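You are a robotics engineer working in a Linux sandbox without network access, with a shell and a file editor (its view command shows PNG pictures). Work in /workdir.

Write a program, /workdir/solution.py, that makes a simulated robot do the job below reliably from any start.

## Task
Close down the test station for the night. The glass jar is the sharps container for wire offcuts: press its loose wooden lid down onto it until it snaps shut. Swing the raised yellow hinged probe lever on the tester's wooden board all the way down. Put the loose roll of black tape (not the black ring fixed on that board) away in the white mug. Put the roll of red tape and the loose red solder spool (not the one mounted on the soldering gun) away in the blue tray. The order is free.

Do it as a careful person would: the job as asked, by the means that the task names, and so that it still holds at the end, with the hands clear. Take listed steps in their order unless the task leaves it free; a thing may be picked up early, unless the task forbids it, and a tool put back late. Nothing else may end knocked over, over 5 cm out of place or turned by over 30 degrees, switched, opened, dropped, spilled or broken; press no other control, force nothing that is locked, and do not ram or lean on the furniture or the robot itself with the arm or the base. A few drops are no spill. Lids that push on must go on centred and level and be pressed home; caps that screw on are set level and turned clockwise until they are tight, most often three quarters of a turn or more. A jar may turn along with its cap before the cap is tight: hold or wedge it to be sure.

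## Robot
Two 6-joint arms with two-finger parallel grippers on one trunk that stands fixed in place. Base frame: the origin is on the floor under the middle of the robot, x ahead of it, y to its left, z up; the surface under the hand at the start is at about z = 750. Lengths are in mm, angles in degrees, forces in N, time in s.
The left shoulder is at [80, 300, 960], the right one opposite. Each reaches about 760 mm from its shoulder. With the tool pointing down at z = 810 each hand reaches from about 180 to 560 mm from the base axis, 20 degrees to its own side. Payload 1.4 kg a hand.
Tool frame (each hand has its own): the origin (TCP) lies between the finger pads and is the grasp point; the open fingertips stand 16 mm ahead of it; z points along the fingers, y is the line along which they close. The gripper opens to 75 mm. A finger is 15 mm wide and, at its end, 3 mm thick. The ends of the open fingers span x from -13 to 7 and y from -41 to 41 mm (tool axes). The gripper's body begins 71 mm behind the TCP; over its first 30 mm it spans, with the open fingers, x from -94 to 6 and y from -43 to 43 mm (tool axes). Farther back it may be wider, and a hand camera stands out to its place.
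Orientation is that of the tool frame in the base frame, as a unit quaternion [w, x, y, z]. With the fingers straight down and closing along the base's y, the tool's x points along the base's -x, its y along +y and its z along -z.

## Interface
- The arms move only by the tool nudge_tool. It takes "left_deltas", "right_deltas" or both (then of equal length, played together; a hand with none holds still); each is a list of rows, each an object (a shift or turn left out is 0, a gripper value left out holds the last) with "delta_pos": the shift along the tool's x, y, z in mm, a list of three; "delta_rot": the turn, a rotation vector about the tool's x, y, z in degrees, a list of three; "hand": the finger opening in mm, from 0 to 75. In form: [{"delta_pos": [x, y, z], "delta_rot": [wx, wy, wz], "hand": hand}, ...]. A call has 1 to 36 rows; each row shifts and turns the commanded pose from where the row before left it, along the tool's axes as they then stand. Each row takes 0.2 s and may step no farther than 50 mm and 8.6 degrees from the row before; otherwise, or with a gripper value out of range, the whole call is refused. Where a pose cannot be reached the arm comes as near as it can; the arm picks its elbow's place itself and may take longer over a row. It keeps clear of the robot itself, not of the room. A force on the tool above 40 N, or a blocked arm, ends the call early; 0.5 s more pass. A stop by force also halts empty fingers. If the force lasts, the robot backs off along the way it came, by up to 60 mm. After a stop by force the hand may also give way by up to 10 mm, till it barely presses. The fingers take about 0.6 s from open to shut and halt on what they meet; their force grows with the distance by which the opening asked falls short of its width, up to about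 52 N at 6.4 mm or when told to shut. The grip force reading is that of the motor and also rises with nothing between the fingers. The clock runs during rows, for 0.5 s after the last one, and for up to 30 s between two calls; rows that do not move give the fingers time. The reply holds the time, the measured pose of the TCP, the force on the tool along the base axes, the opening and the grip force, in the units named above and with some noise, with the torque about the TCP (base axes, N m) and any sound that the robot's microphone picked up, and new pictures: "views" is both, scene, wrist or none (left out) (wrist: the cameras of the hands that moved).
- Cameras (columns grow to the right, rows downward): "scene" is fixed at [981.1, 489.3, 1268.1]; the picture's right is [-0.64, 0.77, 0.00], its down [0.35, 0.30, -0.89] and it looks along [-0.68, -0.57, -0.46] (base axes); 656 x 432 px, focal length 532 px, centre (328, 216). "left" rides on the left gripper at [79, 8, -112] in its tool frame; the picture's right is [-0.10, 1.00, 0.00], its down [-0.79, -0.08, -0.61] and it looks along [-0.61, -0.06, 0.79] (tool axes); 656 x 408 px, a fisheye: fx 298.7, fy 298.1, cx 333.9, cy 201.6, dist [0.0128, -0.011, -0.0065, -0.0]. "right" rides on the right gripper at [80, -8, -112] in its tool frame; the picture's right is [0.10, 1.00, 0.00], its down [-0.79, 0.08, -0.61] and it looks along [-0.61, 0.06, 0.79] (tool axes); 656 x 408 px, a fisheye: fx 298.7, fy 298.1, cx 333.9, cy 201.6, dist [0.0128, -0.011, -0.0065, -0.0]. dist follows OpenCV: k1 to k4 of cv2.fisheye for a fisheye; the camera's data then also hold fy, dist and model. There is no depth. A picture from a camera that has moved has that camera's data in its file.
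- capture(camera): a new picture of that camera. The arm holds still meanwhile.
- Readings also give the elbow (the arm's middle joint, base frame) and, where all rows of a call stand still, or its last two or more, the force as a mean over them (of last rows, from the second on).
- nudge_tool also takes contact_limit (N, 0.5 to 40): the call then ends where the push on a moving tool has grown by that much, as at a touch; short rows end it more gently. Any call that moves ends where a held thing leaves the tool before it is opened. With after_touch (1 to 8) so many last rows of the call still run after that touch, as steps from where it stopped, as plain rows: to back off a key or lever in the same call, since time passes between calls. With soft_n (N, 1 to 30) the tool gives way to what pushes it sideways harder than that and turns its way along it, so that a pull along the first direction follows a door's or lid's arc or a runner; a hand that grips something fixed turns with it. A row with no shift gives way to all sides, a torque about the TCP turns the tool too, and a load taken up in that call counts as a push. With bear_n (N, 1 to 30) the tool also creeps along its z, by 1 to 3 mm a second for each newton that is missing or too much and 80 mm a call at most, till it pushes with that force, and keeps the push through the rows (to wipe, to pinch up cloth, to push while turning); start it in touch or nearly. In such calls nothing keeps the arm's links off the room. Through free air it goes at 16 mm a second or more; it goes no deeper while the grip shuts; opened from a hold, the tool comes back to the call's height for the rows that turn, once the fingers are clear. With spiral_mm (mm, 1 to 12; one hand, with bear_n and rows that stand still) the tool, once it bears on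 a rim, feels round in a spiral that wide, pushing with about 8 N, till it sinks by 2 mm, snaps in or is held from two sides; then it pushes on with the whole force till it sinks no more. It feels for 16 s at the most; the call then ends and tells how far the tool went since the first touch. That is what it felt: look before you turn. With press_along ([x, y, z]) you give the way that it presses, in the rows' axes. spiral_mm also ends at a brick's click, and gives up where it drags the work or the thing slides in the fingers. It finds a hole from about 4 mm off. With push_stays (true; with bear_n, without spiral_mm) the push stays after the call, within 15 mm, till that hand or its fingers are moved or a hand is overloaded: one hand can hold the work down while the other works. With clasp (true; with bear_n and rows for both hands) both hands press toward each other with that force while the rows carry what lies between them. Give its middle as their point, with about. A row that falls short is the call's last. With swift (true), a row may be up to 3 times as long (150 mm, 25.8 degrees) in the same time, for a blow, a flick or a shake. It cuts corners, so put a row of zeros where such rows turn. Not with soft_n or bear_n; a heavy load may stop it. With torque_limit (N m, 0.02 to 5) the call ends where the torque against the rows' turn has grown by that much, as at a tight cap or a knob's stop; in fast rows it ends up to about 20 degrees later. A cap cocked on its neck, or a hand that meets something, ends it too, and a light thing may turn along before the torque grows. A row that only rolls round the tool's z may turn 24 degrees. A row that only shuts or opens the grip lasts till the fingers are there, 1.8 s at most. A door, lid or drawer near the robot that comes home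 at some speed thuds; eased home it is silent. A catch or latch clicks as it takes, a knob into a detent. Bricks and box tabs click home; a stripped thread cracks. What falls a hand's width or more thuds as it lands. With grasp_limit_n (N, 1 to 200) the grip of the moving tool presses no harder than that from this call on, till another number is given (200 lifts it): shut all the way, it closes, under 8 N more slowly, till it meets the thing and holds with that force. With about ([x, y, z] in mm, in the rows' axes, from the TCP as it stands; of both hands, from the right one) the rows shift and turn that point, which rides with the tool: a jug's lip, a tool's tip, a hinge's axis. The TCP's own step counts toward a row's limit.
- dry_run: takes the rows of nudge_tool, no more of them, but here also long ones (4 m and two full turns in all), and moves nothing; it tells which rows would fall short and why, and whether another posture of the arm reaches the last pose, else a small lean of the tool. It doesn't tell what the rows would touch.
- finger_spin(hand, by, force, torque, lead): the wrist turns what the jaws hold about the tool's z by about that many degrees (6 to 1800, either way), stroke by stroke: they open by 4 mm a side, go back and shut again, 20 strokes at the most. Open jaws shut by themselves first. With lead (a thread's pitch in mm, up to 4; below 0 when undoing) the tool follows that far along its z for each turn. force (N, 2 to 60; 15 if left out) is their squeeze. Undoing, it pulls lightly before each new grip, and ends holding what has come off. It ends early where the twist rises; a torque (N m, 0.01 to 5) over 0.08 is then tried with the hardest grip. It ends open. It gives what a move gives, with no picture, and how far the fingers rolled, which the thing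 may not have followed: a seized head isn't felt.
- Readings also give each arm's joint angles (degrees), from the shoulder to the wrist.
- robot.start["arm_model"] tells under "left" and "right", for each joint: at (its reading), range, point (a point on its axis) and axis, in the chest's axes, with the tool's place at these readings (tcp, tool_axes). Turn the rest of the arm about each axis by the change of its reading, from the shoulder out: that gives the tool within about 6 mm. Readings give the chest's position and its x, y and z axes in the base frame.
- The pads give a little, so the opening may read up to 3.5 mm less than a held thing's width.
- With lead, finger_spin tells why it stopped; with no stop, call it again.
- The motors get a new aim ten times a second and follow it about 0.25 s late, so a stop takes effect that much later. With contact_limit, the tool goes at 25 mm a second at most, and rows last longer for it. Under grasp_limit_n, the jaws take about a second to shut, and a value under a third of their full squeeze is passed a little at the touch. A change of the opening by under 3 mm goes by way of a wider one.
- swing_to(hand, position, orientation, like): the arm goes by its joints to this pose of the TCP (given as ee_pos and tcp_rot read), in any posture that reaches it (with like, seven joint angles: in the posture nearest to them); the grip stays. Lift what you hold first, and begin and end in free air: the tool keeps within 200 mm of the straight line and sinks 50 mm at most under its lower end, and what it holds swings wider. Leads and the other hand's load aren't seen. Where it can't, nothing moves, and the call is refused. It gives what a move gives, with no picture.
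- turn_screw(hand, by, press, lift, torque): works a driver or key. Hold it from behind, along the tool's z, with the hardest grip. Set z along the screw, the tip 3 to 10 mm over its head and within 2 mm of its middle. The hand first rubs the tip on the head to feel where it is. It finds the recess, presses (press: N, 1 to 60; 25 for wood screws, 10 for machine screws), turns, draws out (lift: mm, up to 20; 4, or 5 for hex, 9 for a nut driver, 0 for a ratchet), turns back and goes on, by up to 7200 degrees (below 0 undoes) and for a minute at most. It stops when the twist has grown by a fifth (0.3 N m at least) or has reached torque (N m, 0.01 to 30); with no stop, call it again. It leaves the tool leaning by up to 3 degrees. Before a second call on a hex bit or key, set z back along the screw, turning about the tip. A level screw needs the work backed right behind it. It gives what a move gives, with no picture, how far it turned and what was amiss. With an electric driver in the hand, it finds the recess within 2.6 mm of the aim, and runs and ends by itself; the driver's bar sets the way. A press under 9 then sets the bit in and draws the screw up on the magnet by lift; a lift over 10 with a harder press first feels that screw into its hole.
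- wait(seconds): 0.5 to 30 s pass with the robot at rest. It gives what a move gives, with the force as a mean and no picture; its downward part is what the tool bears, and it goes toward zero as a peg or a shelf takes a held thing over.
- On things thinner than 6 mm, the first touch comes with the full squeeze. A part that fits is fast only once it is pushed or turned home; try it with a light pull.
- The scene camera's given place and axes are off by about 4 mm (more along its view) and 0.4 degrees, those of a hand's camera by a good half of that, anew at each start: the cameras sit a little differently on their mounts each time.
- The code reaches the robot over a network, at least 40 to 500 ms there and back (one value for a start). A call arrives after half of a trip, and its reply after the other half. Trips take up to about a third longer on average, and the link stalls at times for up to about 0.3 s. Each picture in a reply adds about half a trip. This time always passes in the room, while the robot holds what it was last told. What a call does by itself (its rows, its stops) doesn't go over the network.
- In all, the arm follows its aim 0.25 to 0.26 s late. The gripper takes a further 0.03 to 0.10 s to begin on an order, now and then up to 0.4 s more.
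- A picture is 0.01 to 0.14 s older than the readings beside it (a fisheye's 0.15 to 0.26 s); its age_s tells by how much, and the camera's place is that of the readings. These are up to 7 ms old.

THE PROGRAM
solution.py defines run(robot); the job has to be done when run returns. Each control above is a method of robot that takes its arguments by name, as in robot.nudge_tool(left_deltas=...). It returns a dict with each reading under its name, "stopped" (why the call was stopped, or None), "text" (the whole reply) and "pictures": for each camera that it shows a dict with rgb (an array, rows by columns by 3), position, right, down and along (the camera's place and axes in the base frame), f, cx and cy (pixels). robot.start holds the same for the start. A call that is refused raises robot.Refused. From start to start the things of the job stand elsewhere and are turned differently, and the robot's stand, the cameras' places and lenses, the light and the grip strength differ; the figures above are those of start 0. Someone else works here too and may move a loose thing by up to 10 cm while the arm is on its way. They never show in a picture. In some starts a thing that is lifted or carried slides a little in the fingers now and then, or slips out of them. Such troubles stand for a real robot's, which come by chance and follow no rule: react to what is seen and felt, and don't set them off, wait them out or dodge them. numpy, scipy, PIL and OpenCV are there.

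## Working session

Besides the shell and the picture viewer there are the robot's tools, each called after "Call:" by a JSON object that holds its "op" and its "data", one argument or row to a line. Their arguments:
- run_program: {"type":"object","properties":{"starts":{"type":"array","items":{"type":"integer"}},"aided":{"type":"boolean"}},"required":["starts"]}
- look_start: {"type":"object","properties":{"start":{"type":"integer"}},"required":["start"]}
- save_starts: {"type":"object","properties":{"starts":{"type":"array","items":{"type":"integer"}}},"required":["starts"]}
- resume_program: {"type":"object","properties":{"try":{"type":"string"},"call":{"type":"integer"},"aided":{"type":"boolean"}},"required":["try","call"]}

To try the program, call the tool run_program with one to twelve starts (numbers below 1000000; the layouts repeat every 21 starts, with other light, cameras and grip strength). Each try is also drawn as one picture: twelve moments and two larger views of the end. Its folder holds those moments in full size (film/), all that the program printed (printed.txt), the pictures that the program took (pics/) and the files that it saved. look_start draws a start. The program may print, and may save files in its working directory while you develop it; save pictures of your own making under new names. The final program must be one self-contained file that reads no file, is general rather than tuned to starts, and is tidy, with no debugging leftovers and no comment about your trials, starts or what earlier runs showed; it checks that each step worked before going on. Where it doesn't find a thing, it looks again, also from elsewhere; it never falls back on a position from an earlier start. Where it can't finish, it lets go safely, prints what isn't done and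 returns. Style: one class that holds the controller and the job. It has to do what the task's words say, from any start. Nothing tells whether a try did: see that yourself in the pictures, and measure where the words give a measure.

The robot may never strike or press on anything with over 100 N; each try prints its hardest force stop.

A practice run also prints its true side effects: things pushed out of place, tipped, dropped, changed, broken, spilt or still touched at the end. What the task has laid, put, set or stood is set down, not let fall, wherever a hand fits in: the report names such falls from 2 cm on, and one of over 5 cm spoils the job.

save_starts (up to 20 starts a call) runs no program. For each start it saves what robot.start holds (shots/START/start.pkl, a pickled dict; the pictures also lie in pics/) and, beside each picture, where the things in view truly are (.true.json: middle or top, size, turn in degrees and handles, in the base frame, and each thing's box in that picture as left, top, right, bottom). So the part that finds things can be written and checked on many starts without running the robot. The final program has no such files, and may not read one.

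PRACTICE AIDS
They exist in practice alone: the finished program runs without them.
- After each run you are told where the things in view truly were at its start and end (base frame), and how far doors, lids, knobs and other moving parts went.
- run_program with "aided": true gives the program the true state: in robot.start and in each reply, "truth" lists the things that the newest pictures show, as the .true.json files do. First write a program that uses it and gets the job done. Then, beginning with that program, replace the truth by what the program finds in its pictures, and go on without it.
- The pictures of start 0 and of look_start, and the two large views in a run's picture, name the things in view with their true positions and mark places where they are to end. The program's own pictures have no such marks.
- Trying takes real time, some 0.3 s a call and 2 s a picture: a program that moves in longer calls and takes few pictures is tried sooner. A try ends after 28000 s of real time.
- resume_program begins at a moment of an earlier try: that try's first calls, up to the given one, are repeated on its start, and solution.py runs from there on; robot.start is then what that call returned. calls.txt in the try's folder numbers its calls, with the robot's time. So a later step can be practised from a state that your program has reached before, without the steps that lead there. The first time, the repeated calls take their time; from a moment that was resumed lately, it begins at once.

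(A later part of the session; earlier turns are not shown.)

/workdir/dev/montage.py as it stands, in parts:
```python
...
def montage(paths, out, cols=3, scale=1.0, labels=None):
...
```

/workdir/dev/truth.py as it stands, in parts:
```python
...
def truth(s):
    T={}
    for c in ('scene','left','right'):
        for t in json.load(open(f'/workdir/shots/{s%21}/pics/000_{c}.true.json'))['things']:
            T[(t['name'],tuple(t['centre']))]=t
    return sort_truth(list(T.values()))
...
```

Call:
{"op": "run_program", "data": {
  "starts": [7],
  "aided": true
}}

```text
start 7: the program ran to its end; ended at 114 s after 100 calls; force stops 0; side effects: insulating tape was let fall 3 cm into its place; picture: runs/014_start7/film.png
truly, at the start (base frame, mm): glass storage jar middle [495.0, -28.0, 792.0], turned -135.0 degrees; probe lever middle [534.0, -246.0, 823.0], turned to 95.0 degrees (shut 0.0, open 95.0); insulating tape middle [591.0, 165.0, 759.0], turned 80.0 degrees; mug middle [630.0, 50.0, 797.0], turned -135.0 degrees; solder spool middle [445.0, 127.0, 764.0], turned -160.0 degrees; blue tray middle [327.0, -99.0, 765.0], turned -133.0 degrees; insulating tape middle [381.0, 22.0, 759.0], turned 25.0 degrees; led tester cord middle [514.0, -343.0, 776.0]; kitchen scale middle [226.0, -247.0, 759.0], turned -135.0 degrees; led tester plug middle [516.0, -460.0, 787.0], turned -135.0 degrees; fume fan cord middle [576.0, -314.0, 761.0]; fume fan plug middle [445.0, -530.0, 787.0], turned -135.0 degrees; test button middle [625.0, -206.0, 817.0], slid to -0.0 (shut 0.0, open 4.0); soldering gun plug middle [455.0, 125.0, 665.0], turned -135.0 degrees; gun power switch middle [664.0, 307.0, 786.0], slid to 8.0 (shut 0.0, open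 8.0); lid middle [492.0, -32.0, 844.0], turned -135.0 degrees
truly, at the end (base frame, mm): glass storage jar middle [495.0, -28.0, 792.0], turned -135.0 degrees; probe lever middle [534.0, -246.0, 823.0], turned to 95.0 degrees (shut 0.0, open 95.0); insulating tape middle [591.0, 165.0, 759.0], turned 80.0 degrees; mug middle [630.0, 50.0, 797.0], turned -135.0 degrees; solder spool middle [445.0, 127.0, 764.0], turned -160.0 degrees; blue tray middle [327.0, -99.0, 765.0], turned -133.0 degrees; insulating tape middle [331.0, -97.0, 763.0], turned 22.0 degrees; led tester cord middle [514.0, -343.0, 776.0]; lid middle [492.0, -32.0, 844.0], turned -135.0 degrees; kitchen scale middle [226.0, -247.0, 759.0], turned -135.0 degrees; short wire middle [491.0, -24.0, 756.0], turned -135.0 degrees; short wire middle [499.0, -32.0, 756.0], turned -135.0 degrees; short wire middle [503.0, -37.0, 756.0], turned -135.0 degrees; led tester plug middle [516.0, -460.0, 787.0], turned -135.0 degrees; fume fan cord middle [576.0, -314.0, 761.0]; fume fan plug middle [445.0, -530.0, 787.0], turned -135.0 degrees
truly, parts that move: probe lever turns from 0 (shut) to 95 (open) degrees: 95 at the start, 95 to 95 on the way, 95 at the end; test button slides from 0 (shut) to 4 (open) mm: -0 at the start, -0 to -0 on the way, -0 at the end; gun power switch slides from 0 (shut) to 8 (open) mm: 8 at the start, 8 to 8 on the way, 8 at the end; voltage dial turns from -40 (shut) to 40 (open) degrees: 0 at the start, 0 to 0 on the way, 0 at the end; tester power switch slides from 0 (shut) to 12 (open) mm: 0 at the start, 0 to 0 on the way, 0 at the end; pliers handle turns from 0 (shut) to 32 (open) degrees: 17 at the start, 17 to 17 on the way, 17 at the end
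None ['left hand out of reach, approached as far as the arm can: row 2 (row 2: the arm is stretched; short by 40.0 mm and 5.0 degrees)'] [643.   57.7 922.8]
[] [643.0, 57.8, 922.8]
60.7 56.0
[{'name': 'insulating tape', 'centre': [591.0, 165.0, 759.0], 'size': [62.0, 62.0, 19.0], 'yaw': 80.0, 'tilt': 0, 'foot_top_z': [750.0, 769.0]}, {'name': 'insulating tape', 'centre': [327.0, -96.0, 802.0], 'size': [62.0, 62.0, 19.0], 'yaw': 25.0, 'tilt': 1, 'foot_top_z': [792.0, 812.0]}]
[]
```

```bash
cd /workdir && python3 - <<'E'
import sys,glob; sys.path.insert(0,'/workdir/dev')
from lib import *
np.set_printoptions(precision=2)
L=pickle.load(open('runs/012_start7/fric.pkl','rb'))
for part in (L[:45],L[45:]):
    qc=np.array([l[0] for l in part]); qm=np.array([l[1] for l in part])
    e=(qc-qm)[1:]; d=np.diff(qm,axis=0); want=qc[1:]-qm[:-1]
    for j in range(6):
        up=want[:,j]>1.0; dn=want[:,j]<-1.0; st=abs(d[:,j])<.07
        print(j,'up %.2f+-%.2f dn %.2f+-%.2f'%(e[up,j].mean(),e[up,j].std(),e[dn,j].mean(),e[dn,j].std()),'stuck range %.2f %.2f'%(want[st,j].min(),want[st,j].max()) if st.any() else '')
im=np.full((600,1800,3),255,np.uint8)
for k,part in enumerate((L[:45],L[45:])):
    qc=np.array([l[0] for l in part]); qm=np.array([l[1] for l in part]); e=(qc-qm)[1:]; want=qc[1:]-qm[:-1]
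    for j in range(6):
        o=np.array([150+300*j,150+300*k]); cv2.line(im,(o[0]-140,o[1]),(o[0]+140,o[1]),(0,0,0)); cv2.line(im,(o[0],o[1]-140),(o[0],o[1]+140),(0,0,0)); cv2.line(im,(o[0]-50,o[1]+100),(o[0]+50,o[1]-100),(0,200,0))
        for i,(w,x) in enumerate(zip(want[:,j],e[:,j])): cv2.circle(im,(int(o[0]+50*np.clip(w,-2.9,2.9)),int(o[1]-100*x)),3,(0,0,255) if i%2 else (255,0,0),-1)
cv2.imwrite('dev/z.png',im)
E
```

```text
Traceback (most recent call last):
  File "<stdin>", line 4, in <module>
FileNotFoundError: [Errno 2] No such file or directory: 'runs/012_start7/fric.pkl'
```

View /workdir/dev/z.png

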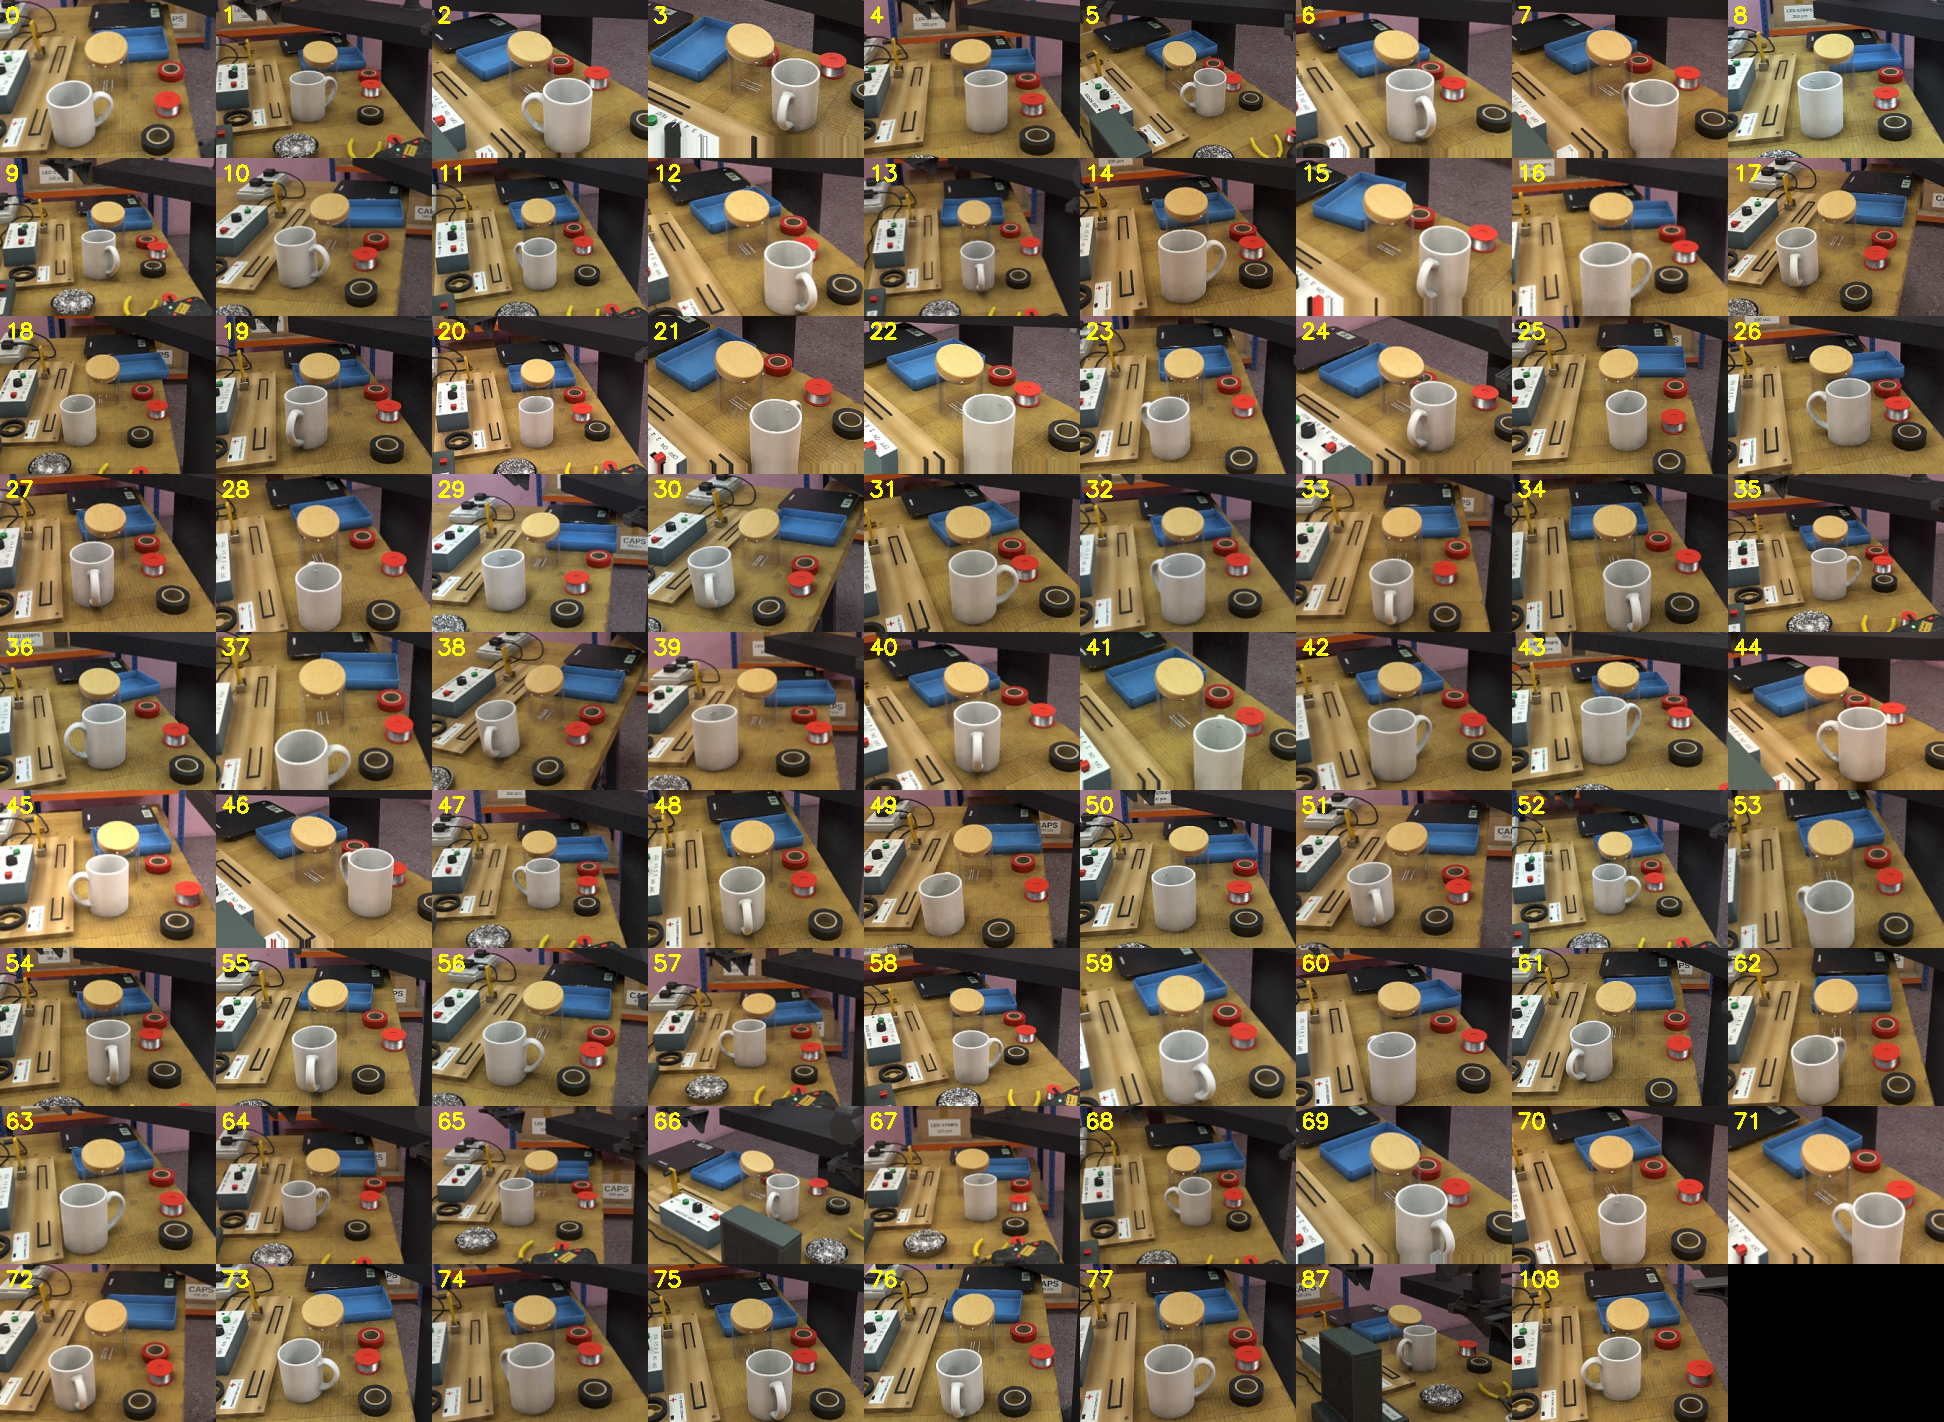

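```bash
cd /workdir; ls; ls dev runs; cat dev/lib.py
```

```text
dev
pics
runs
shots
solution.py
start0
dev:
cam.py
e1.py
e2.py
e3.py
e4.py
e5.py
e6.py
lib.py
m0.png
m18.png
m9.png
mk.sh
montage.py
truth.py
z.png
z2.png

runs:
003_start10
004_start1
004_start14
005_start1
006_start1
007_start1
008_start1
009_start1
010_start1
011_start1
014_start7
import numpy as np, cv2, pickle, os, time
from scipy.spatial.transform import Rotation as Rot
np.set_printoptions(precision=1, suppress=True, linewidth=170)
def unit(v):
    v=np.asarray(v,float); return v/np.linalg.norm(v)
def rv(v): return Rot.from_rotvec(np.radians(v)).as_matrix()
def tov(R): return np.degrees(Rot.from_matrix(R).as_rotvec())
def q2R(q): return Rot.from_quat([q[1],q[2],q[3],q[0]]).as_matrix()
DOWN=np.diag([-1.,1,-1])
def tool(yaw,tilt=0,side=0):
    """yaw: heading of tool -x; tilt: fingers swing toward that heading"""
    return rv([0,0,yaw])@rv([0,-tilt,0])@rv([side,0,0])@DOWN
def ik(hand,p,R):
    s=1 if hand=='left' else -1
    w=np.asarray(p)-R@np.array([44.,0,166.4])-np.array([60,300*s,960.])
    a=np.arctan2(w[1],w[0]); r=np.array([np.cos(a),np.sin(a),0]); n=np.array([-np.sin(a),np.cos(a),0])
    z=R[:,2]
    side=np.degrees(np.arcsin(np.clip(z@n,-1,1)))
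    pit=np.arctan2(z@r,z[2])%(2*np.pi)
    u=w@r-20-73.9*np.sin(pit); v=w[2]-73.9*np.cos(pit)
    d=np.hypot(u,v); L1,L2=264.,252.2
    c=(d*d-L1*L1-L2*L2)/(2*L1*L2)
    e=np.arccos(np.clip(c,-1,1))
    q2=np.degrees(np.arctan2(u,v)-np.arctan2(L2*np.sin(e),L1+L2*np.cos(e)))
    q4=np.degrees(e)+13.75
    q5=np.degrees(pit)-q2-q4
    x0=np.array(np.cos(pit)*r-np.sin(pit)*np.array([0,0,1.])); y0=np.cross(z,x0)
    roll=np.degrees(np.arctan2(R[:,0]@y0,R[:,0]@x0))
    return np.array([np.degrees(a),q2,q4,q5,side,roll]), L1+L2-d
def reach(hand,p,R):
    q,slack=ik(hand,p,R)
    return min(slack/2,88-abs(q[3]),118-abs(q[5]),88-abs(q[4]),175-q[2])
class Bot:
    def __init__(s,robot):
        s.r=robot; s.last=robot.start; s.n=0; s.log=[]
        s.cmd={h:s.pose(h) for h in('left','right')}
    def pose(s,h): return np.array(s.last[h+'_ee_pos'],float),q2R(s.last[h+'_tcp_rot'])
    def rows(s,h,p,R,step=40,turn=7,grip=None,frm=None):
        p0,R0=frm or s.cmd[h]; p=np.asarray(p,float)
        w=tov(R0.T@R); n=max(1,int(np.ceil(max(np.linalg.norm(p-p0)/step,np.linalg.norm(w)/turn))))
        out=[]
        for i in range(n):
            Ri=R0@rv(w*i/n)
            row={'delta_pos':(Ri.T@(p-p0)/n).tolist(),'delta_rot':(w/n).tolist()}
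            if grip is not None: row['hand']=float(grip)
            out.append(row)
        return out
    def move(s,h,p,R=None,step=40,turn=7,grip=None,hold=0,tag='',**kw):
        if R is None: R=s.cmd[h][1]
        rows=s.rows(h,p,R,step,turn,grip)+[{'delta_pos':[0,0,0]}]*hold
        for i in range(0,len(rows),36):
            s.last=s.r.nudge_tool(**{h+'_deltas':rows[i:i+36]},**kw)
            if s.last['stopped']: break
        s.cmd[h]=(np.asarray(p,float),R)
        s.show(h,tag)
        return s.last
    def show(s,h,tag=''):
        p,R=s.pose(h); pc,Rc=s.cmd[h]; L=s.last
        print(f"[{L['clock']:.1f}] {tag} {h} cmd{pc} err{p-pc} rot{tov(R@Rc.T)} F{np.array(L[h+'_contact_force'])} w{L[h+'_grip_width']} g{L[h+'_grasp_force']} stop={L['stopped']}")
    def grip(s,h,w,**kw):
        s.last=s.r.nudge_tool(**{h+'_deltas':[{'hand':w}]},**kw); s.show(h,'grip'); return s.last
    def snap(s,cam,tag=''):
        r=s.r.capture(camera=cam)
        d={'pic':r['pictures'][cam],'cam':cam,'tag':tag,'reply':{k:v for k,v in r.items() if k!='pictures'},'last':{k:v for k,v in s.last.items() if k!='pictures'}}
        pickle.dump(d,open(f'snap_{s.n:03d}_{cam}_{tag}.pkl','wb')); s.n+=1
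        return r
def az(h,p): return np.degrees(np.arctan2(p[1]-(300 if h=='left' else -300),p[0]-60))
def th(r,name): return [t for t in r['truth'] if t['name']==name]
def extra(r):
    keys=('clock','_ee_pos','_tcp_rot','_contact_force','_mean force','_ft_torque','_grip_width','_grasp_force','_joint angles','_elbow','chest','joints allow')
    return [l for l in r['text'].split('\n') if not any(k in l.split(':')[0] for k in keys)]
def fk(hand,q):
    s=1 if hand=='left' else -1
    A=rv([0,0,q[0]]); n=A[:,1]; p1=np.array([60,300*s,960.]); p2=p1+20*A[:,0]
    p3=p2+264*(A@rv([0,q[1],0]))[:,2]; p4=p3+252.2*(A@rv([0,q[1]+q[2]-13.75,0]))[:,2]
    B=A@rv([0,q[1]+q[2]+q[3],0]); w=p4+73.9*B[:,2]
    R=B@rv([-q[4],0,0])@rv([0,0,q[5]])
    return w+R@np.array([44,0,166.4]),R,np.array([p1,p2,p3,p4,w,w]),np.array([[0,0,1],n,n,n,-B[:,0],R[:,2]])
def torques(hand,q,F,at=(0,0,0)):
    p,R,P,A=fk(hand,q); return np.einsum('ij,ij->i',A,np.cross(p+R@np.array(at,float)-P,F))/1000
```

```bash
cd /workdir; cat dev/cam.py dev/truth.py dev/montage.py dev/mk.sh; cat dev/e6.py
```

```text
import numpy as np, cv2
def project(c,P):
    d=np.asarray(P,float)-c['position']
    x,y,z=d@c['right'],d@c['down'],d@c['along']
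    if 'dist' not in c: return np.stack([c['cx']+c['f']*x/z,c['cy']+c['f']*y/z],-1)
    r=np.hypot(x,y)+1e-12; t=np.arctan2(r,z); k=c['dist']
    s=t*(1+k[0]*t**2+k[1]*t**4+k[2]*t**6+k[3]*t**8)/r
    return np.stack([c['cx']+c['f']*x*s,c['cy']+c['fy']*y*s],-1)
def rays(c,uv):
    uv=np.asarray(uv,float)
    x=(uv[...,0]-c['cx'])/c['f']; y=(uv[...,1]-c['cy'])/c.get('fy',c['f'])
    if 'dist' not in c: z=np.ones_like(x)
    else:
        r=np.hypot(x,y)+1e-12; t=r.copy(); k=c['dist']
        for _ in range(8): t=r/(1+k[0]*t**2+k[1]*t**4+k[2]*t**6+k[3]*t**8)
        x,y,z=x/r*np.sin(t),y/r*np.sin(t),np.cos(t)
    d=x[...,None]*c['right']+y[...,None]*c['down']+z[...,None]*c['along']
    return d/np.linalg.norm(d,axis=-1,keepdims=True)
def rect(c,centre,ex,ey,half,res,gamma=1):
    a,b=np.meshgrid(np.arange(-half[0],half[0],res),np.arange(-half[1],half[1],res))
    uv=project(c,np.asarray(centre,float)+a[...,None]*np.asarray(ex,float)+b[...,None]*np.asarray(ey,float)).astype(np.float32)
    im=cv2.remap(c['rgb'][...,::-1].copy(),uv[...,0],uv[...,1],cv2.INTER_CUBIC)
    return (255*(im/255.)**gamma).astype('uint8')
def look(c,centre,half,res):
    d=np.asarray(centre,float)-c['position']; d/=np.linalg.norm(d); ex=np.cross(d,[0,0,1.]); ex/=np.linalg.norm(ex)
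    return rect(c,centre,ex,np.cross(d,ex),half,res)
import json,numpy as np
def truth(s):
    T={}
    for c in ('scene','left','right'):
        for t in json.load(open(f'/workdir/shots/{s%21}/pics/000_{c}.true.json'))['things']:
            T[(t['name'],tuple(t['centre']))]=t
    return sort_truth(list(T.values()))
def sort_truth(L):
    o={}
    tapes=sorted([t for t in L if t['name']=='insulating tape'],key=lambda t:t['centre'][1])
    if len(tapes)==2: o['red'],o['black']=[np.array(t['centre']) for t in tapes]
    for t in L:
        c=np.array(t['centre'])
        if t['name']=='solder spool': o['spool']=c
        if t['name']=='mug':
            a=np.radians(t['yaw']); o['mug']=c-18.8*np.array([np.cos(a),np.sin(a),0]); o['mug_yaw']=t['yaw']
        if t['name']=='glass storage jar': o['jar']=c
        if t['name']=='lid': o['lid']=c
        if t['name']=='blue tray': o['tray']=c; o['tray_yaw']=t['yaw']
        if t['name']=='probe lever': o['pivot']=np.array(t['pivot']); o['axis']=np.array(t['axis'])
    return o
import sys, cv2, numpy as np
def montage(paths, out, cols=3, scale=1.0, labels=None):
    ims=[]
    for i,p in enumerate(paths):
        im=cv2.imread(p) if isinstance(p,str) else p.copy()
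        if scale!=1: im=cv2.resize(im,None,fx=scale,fy=scale,interpolation=cv2.INTER_AREA if scale<1 else cv2.INTER_CUBIC)
        if labels: cv2.putText(im,str(labels[i]),(5,22),0,0.7,(0,255,255),2)
        ims.append(im)
    h=max(i.shape[0] for i in ims); w=max(i.shape[1] for i in ims)
    rows=(len(ims)+cols-1)//cols
    M=np.zeros((rows*h,cols*w,3),np.uint8)
    for k,im in enumerate(ims):
        r,c=divmod(k,cols); M[r*h:r*h+im.shape[0],c*w:c*w+im.shape[1]]=im
    cv2.imwrite(out,M)
#!/bin/bash
cat /workdir/dev/lib.py "$1" > /workdir/solution.py
def run(robot):
    b=Bot(robot); h='left'; b.show=lambda *a:None
    rng=np.random.default_rng(0); log=[]
    b.move(h,b.cmd[h][0]*[1,1,0]+[0,0,930],tool(0,15))
    for P,t in (([420,60,900],10),([600,60,920],45)):
        P=np.array(P,float); R=tool(az(h,P),t); q0=ik(h,P,R)[0]; q=q0.copy()
        for i in range(45):
            q=q0+(q-q0)*.6+rng.normal(size=6)*rng.choice([.3,.8,1.5])*[.6,1,1,1,1,1]
            p,Rc=fk(h,q)[:2]; r=b.move(h,p,Rc,hold=i%2*2)
            log.append((q,ik(h,*b.pose(h))[0],r[h+'_joint angles'],r[h+'_contact_force'],p,b.pose(h)[0]))
    pickle.dump(log,open('fric.pkl','wb'))
    r=b.move(h,[720,60,920],tool(-20,30)); print(r['stopped'],extra(r),b.pose(h)[0])
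    r=robot.nudge_tool(left_deltas=[{'delta_pos':[0,0,0]}]*3); print(extra(r),r['left_ee_pos']); b.last=r
    b.cmd[h]=b.pose(h)
    tp=np.array(min(th(robot.start,'insulating tape'),key=lambda t:t['centre'][1])['centre']); tray=np.array(th(robot.start,'blue tray')[0]['centre'])
    R=tool(az(h,tp),15); o=R@[0,0,7.]
    b.move(h,tp-o+[0,0,140],R); b.move(h,tp-o+[0,0,0],R,step=15); r=b.grip(h,0); print(r[h+'_grip_width'],r[h+'_grasp_force'])
    b.move(h,tp-o+[0,0,50],R); r=b.move(h,tray-o+[0,0,40],R,views='scene'); print(th(r,'insulating tape'))
    r=b.grip(h,75); print(extra(r)); b.move(h,tray-o+[0,0,100],R)
```

```bash
cd /workdir; cat > dev/a_fric.py <<'E'
import pickle,numpy as np,cv2
np.set_printoptions(precision=2,suppress=True,linewidth=170)
L=pickle.load(open('runs/014_start7/fric.pkl','rb'))
qc=np.array([l[0] for l in L]); qm=np.array([l[1] for l in L])
for part in (slice(0,45),slice(45,90)):
    c=qc[part]; m=qm[part]; e=m-c
    dm=np.diff(m,axis=0); e1=e[1:]
    print('mean err',e.mean(0))
    for j in range(6):
        up=dm[:,j]>0.15; dn=dm[:,j]<-0.15; st=~up&~dn
        print(j,'up n',up.sum(),'%.2f +- %.2f'%(e1[up,j].mean(),e1[up,j].std()),'dn',dn.sum(),'%.2f +- %.2f'%(e1[dn,j].mean(),e1[dn,j].std()),'still',st.sum())
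    pe=np.array([l[5]-l[4] for l in L[part]]); print('pos err mean',pe.mean(0),'sd',pe.std(0))
E
python3 dev/a_fric.py; cat runs/014_start7/printed.txt | tail -20
```

```text
mean err [ 0.03 -0.16  0.32 -0.08 -0.11 -0.01]
0 up n 15 -0.17 +- 0.14 dn 14 0.20 +- 0.20 still 15
1 up n 13 -0.78 +- 0.27 dn 9 0.52 +- 0.62 still 22
2 up n 15 0.17 +- 0.32 dn 16 0.52 +- 0.39 still 13
3 up n 17 -0.15 +- 0.34 dn 16 0.02 +- 0.23 still 11
4 up n 17 -0.34 +- 0.18 dn 12 0.20 +- 0.16 still 15
5 up n 19 -0.21 +- 0.21 dn 17 0.20 +- 0.14 still 8
pos err mean [-0.86  0.42 -0.27] sd [1.81 1.73 4.82]
mean err [ 0.05  0.07  0.55 -0.17 -0.14 -0.06]
0 up n 12 -0.17 +- 0.11 dn 16 0.26 +- 0.10 still 16
1 up n 7 -0.98 +- 0.17 dn 7 1.00 +- 0.51 still 30
2 up n 13 0.36 +- 0.70 dn 23 0.63 +- 0.72 still 8
3 up n 22 -0.21 +- 0.42 dn 16 -0.07 +- 0.49 still 6
4 up n 20 -0.35 +- 0.14 dn 12 0.19 +- 0.18 still 12
5 up n 13 -0.27 +- 0.11 dn 12 0.12 +- 0.13 still 19
pos err mean [-1.51  0.7  -4.06] sd [1.64 2.36 6.73]
None ['left hand out of reach, approached as far as the arm can: row 2 (row 2: the arm is stretched; short by 40.0 mm and 5.0 degrees)'] [643.   57.7 922.8]
[] [643.0, 57.8, 922.8]
60.7 56.0
[{'name': 'insulating tape', 'centre': [591.0, 165.0, 759.0], 'size': [62.0, 62.0, 19.0], 'yaw': 80.0, 'tilt': 0, 'foot_top_z': [750.0, 769.0]}, {'name': 'insulating tape', 'centre': [327.0, -96.0, 802.0], 'size': [62.0, 62.0, 19.0], 'yaw': 25.0, 'tilt': 1, 'foot_top_z': [792.0, 812.0]}]
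[]
```

```bash
cd /workdir; python3 - <<'E'
import sys; sys.path.insert(0,'dev')
from montage import montage
montage([f'shots/{s}/pics/000_scene.png' for s in (1,2,3,5,8,13)],'dev/z.png',cols=3,scale=1.0,labels=[1,2,3,5,8,13])
E
ls shots/1 shots/1/pics runs/004_start1 runs/011_start1
```

```text
runs/004_start1:
calls.txt
film
film.png
pics
printed.txt
snap_000_left_cal.pkl
snap_001_left_cal.pkl
snap_002_left_cal.pkl
snap_003_left_cal.pkl
snap_004_left_cal.pkl
snap_005_left_cal.pkl
snap_006_left_cal.pkl
snap_007_left_cal.pkl
snap_008_left_cal.pkl
snap_009_right_cal.pkl
snap_010_right_cal.pkl
snap_011_right_cal.pkl
snap_012_right_cal.pkl
solution.py

runs/011_start1:
calls.txt
film
film.png
pics
printed.txt
snap_000_right_lever.pkl
snap_001_right_lever.pkl
snap_002_right_lever.pkl
snap_003_right_lever.pkl
snap_004_right_lever.pkl
snap_005_right_lever.pkl
snap_006_left_tape.pkl
snap_007_left_tape.pkl
snap_008_left_held.pkl
snap_009_left_mug.pkl
snap_010_scene_mug.pkl
snap_011_scene_mug.pkl
snap_012_scene_mug.pkl
snap_013_left_mug.pkl
snap_014_left_mug.pkl
solution.py

shots/1:
pics
start.pkl

shots/1/pics:
000_left.json
000_left.png
000_left.true.json
000_right.json
000_right.png
000_right.true.json
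000_scene.json
000_scene.png
000_scene.true.json
```

View /workdir/dev/z.png

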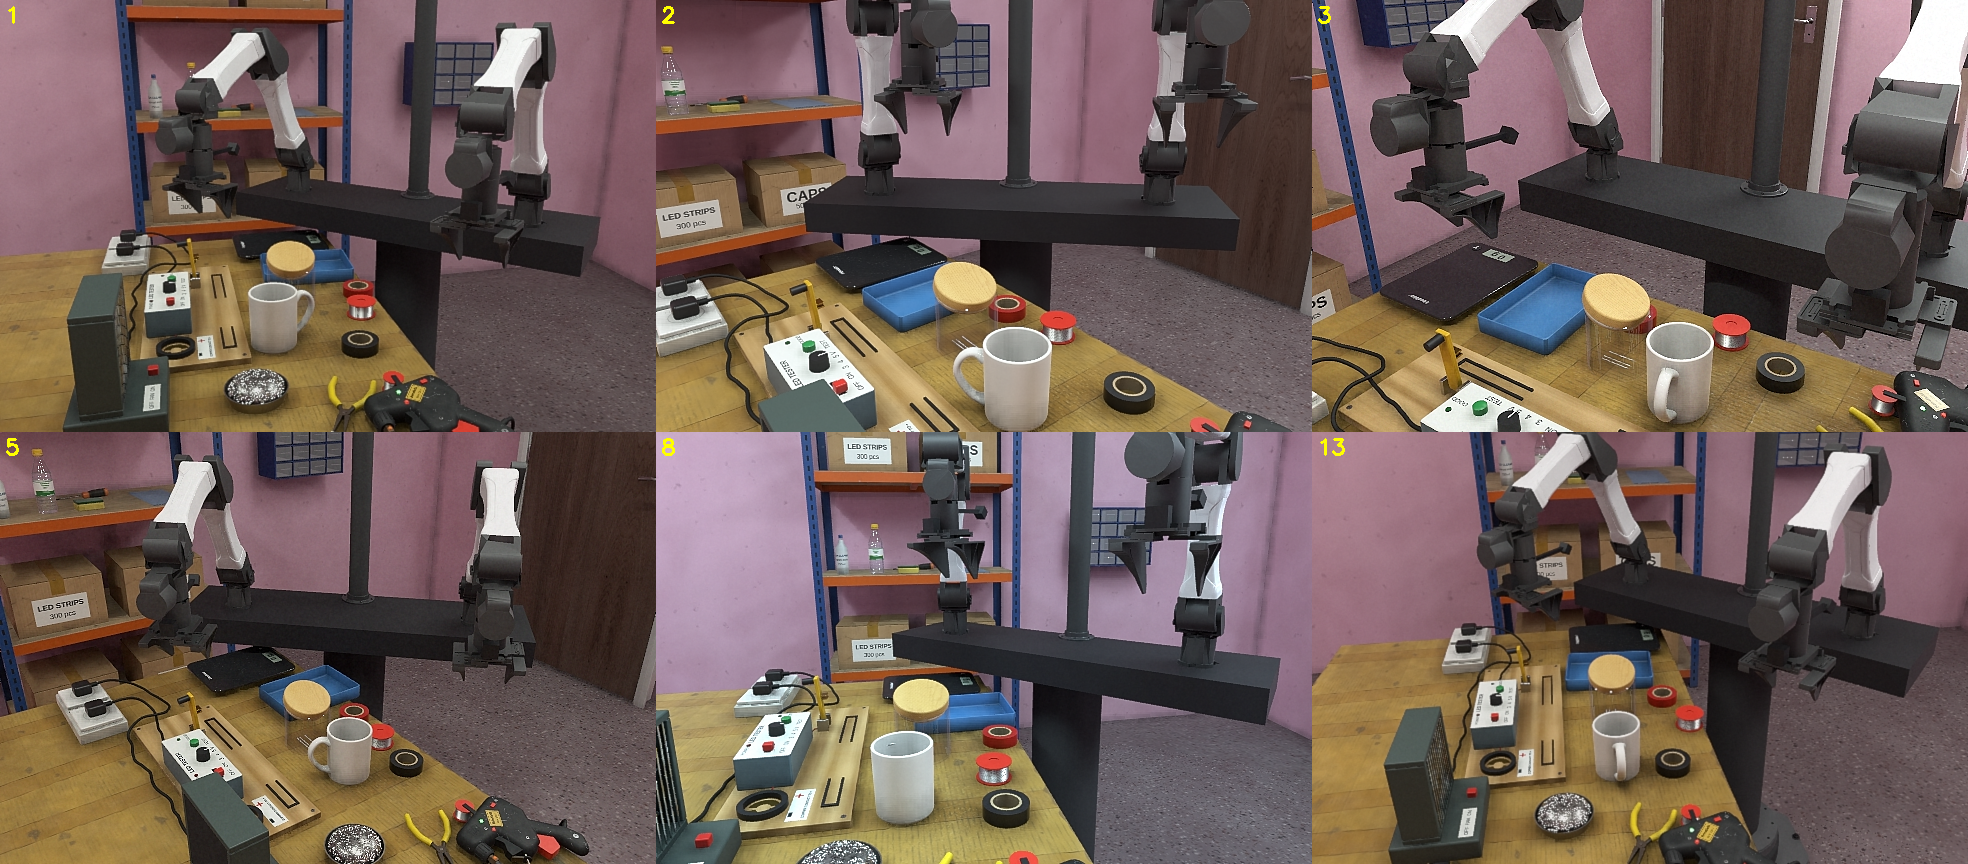

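```bash
cd /workdir; python3 - <<'E'
import sys,pickle,glob; sys.path.insert(0,'dev')
from montage import montage
fs=['runs/004_start1/snap_000_left_cal.pkl','runs/004_start1/snap_003_left_cal.pkl','runs/004_start1/snap_010_right_cal.pkl','runs/011_start1/snap_000_right_lever.pkl','runs/011_start1/snap_002_right_lever.pkl','runs/011_start1/snap_006_left_tape.pkl','runs/011_start1/snap_008_left_held.pkl','runs/011_start1/snap_009_left_mug.pkl','runs/011_start1/snap_013_left_mug.pkl']
ims=[pickle.load(open(f,'rb'))['pic']['rgb'][...,::-1].copy() for f in fs]
montage(ims,'dev/z.png',cols=3,labels=[f.split('/')[-1][5:-4] for f in fs])
E
python3 - <<'E'
import sys; sys.path.insert(0,'/workdir/dev')
import numpy as np
from truth import truth
np.set_printoptions(precision=0,suppress=True,linewidth=200)
for s in range(21):
    t=truth(s); print(s,*[f"{k}{t[k][:2]}" for k in ('red','spool','black','mug','jar','tray') if k in t],t.get('mug_yaw'),t.get('tray_yaw'))
E
```

```text
0 red[405.  11.] spool[506.  86.] black[590. 133.] mug[674.  -5.] jar[530. -64.] tray[ 385. -145.] 146.0 -132.0
1 red[372.  49.] spool[453.  99.] black[571. 159.] mug[631.  28.] jar[495. -28.] tray[ 333. -101.] 151.0 -139.0
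2 red[385.  19.] spool[445. 103.] black[586. 193.] mug[633.  57.] jar[495. -28.] tray[ 361. -119.] -88.0 -133.0
3 red[326. -52.] spool[293.  89.] black[337. 179.] mug[452.  89.] jar[420. -20.] tray[ 375. -180.] 11.0 -87.0
4 red[415.  13.] spool[525.  92.] black[625. 160.] mug[617.  46.] jar[530. -64.] tray[ 356. -120.] -134.0 -140.0
5 red[386.  48.] spool[468. 110.] black[538. 165.] mug[576.  64.] jar[495. -28.] tray[316. -62.] -64.0 46.0
6 red[433.  54.] spool[511. 117.] black[588. 203.] mug[649.  66.] jar[530.   7.] tray[385. -74.] 43.0 -132.0
7 red[381.  22.] spool[445. 127.] black[591. 165.] mug[643.  63.] jar[495. -28.] tray[327. -99.] -135.0 -133.0
8 red[378.  47.] spool[492. 110.] black[566. 178.] mug[632.  63.] jar[495. -28.] tray[333. -73.] -109.0 -134.0
9 red[455.  10.] spool[495.  71.] black[581. 111.] mug[656.   7.] jar[530. -64.] tray[ 371. -151.] 73.0 -136.0
10 red[407.  30.] spool[477.  83.] black[545. 165.] mug[610.  34.] jar[495. -28.] tray[334. -99.] 116.0 51.0
11 red[392.  21.] spool[459.  86.] black[564. 152.] mug[629.  63.] jar[495. -28.] tray[ 350. -110.] -97.0 -132.0
12 red[416.  77.] spool[513. 123.] black[610. 211.] mug[657. 120.] jar[530.   7.] tray[385. -74.] 45.0 -132.0
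13 red[383.  13.] spool[429. 109.] black[561. 159.] mug[622.  85.] jar[495. -28.] tray[ 366. -144.] 45.0 -140.0
14 red[395.  54.] spool[460. 106.] black[535. 146.] mug[626.  51.] jar[495. -28.] tray[ 350. -110.] 135.0 -132.0
15 red[433.   4.] spool[523. 112.] black[617. 172.] mug[641.  18.] jar[530. -64.] tray[ 356. -118.] -37.0 -122.0
16 red[368.  52.] spool[448. 118.] black[547. 132.] mug[660.  68.] jar[495. -28.] tray[313. -76.] 137.0 -146.0
17 red[436.  -5.] spool[499.  54.] black[595. 130.] mug[656.   3.] jar[530. -64.] tray[ 385. -145.] 62.0 -132.0
18 red[402.  30.] spool[450. 123.] black[560. 164.] mug[648.  51.] jar[495. -28.] tray[315. -83.] -113.0 53.0
19 red[368.  44.] spool[447. 119.] black[566. 177.] mug[607.  27.] jar[495. -28.] tray[ 350. -110.] 17.0 -132.0
20 red[412.  37.] spool[490. 103.] black[537. 170.] mug[631.  57.] jar[495. -28.] tray[ 365. -109.] -177.0 43.0
```

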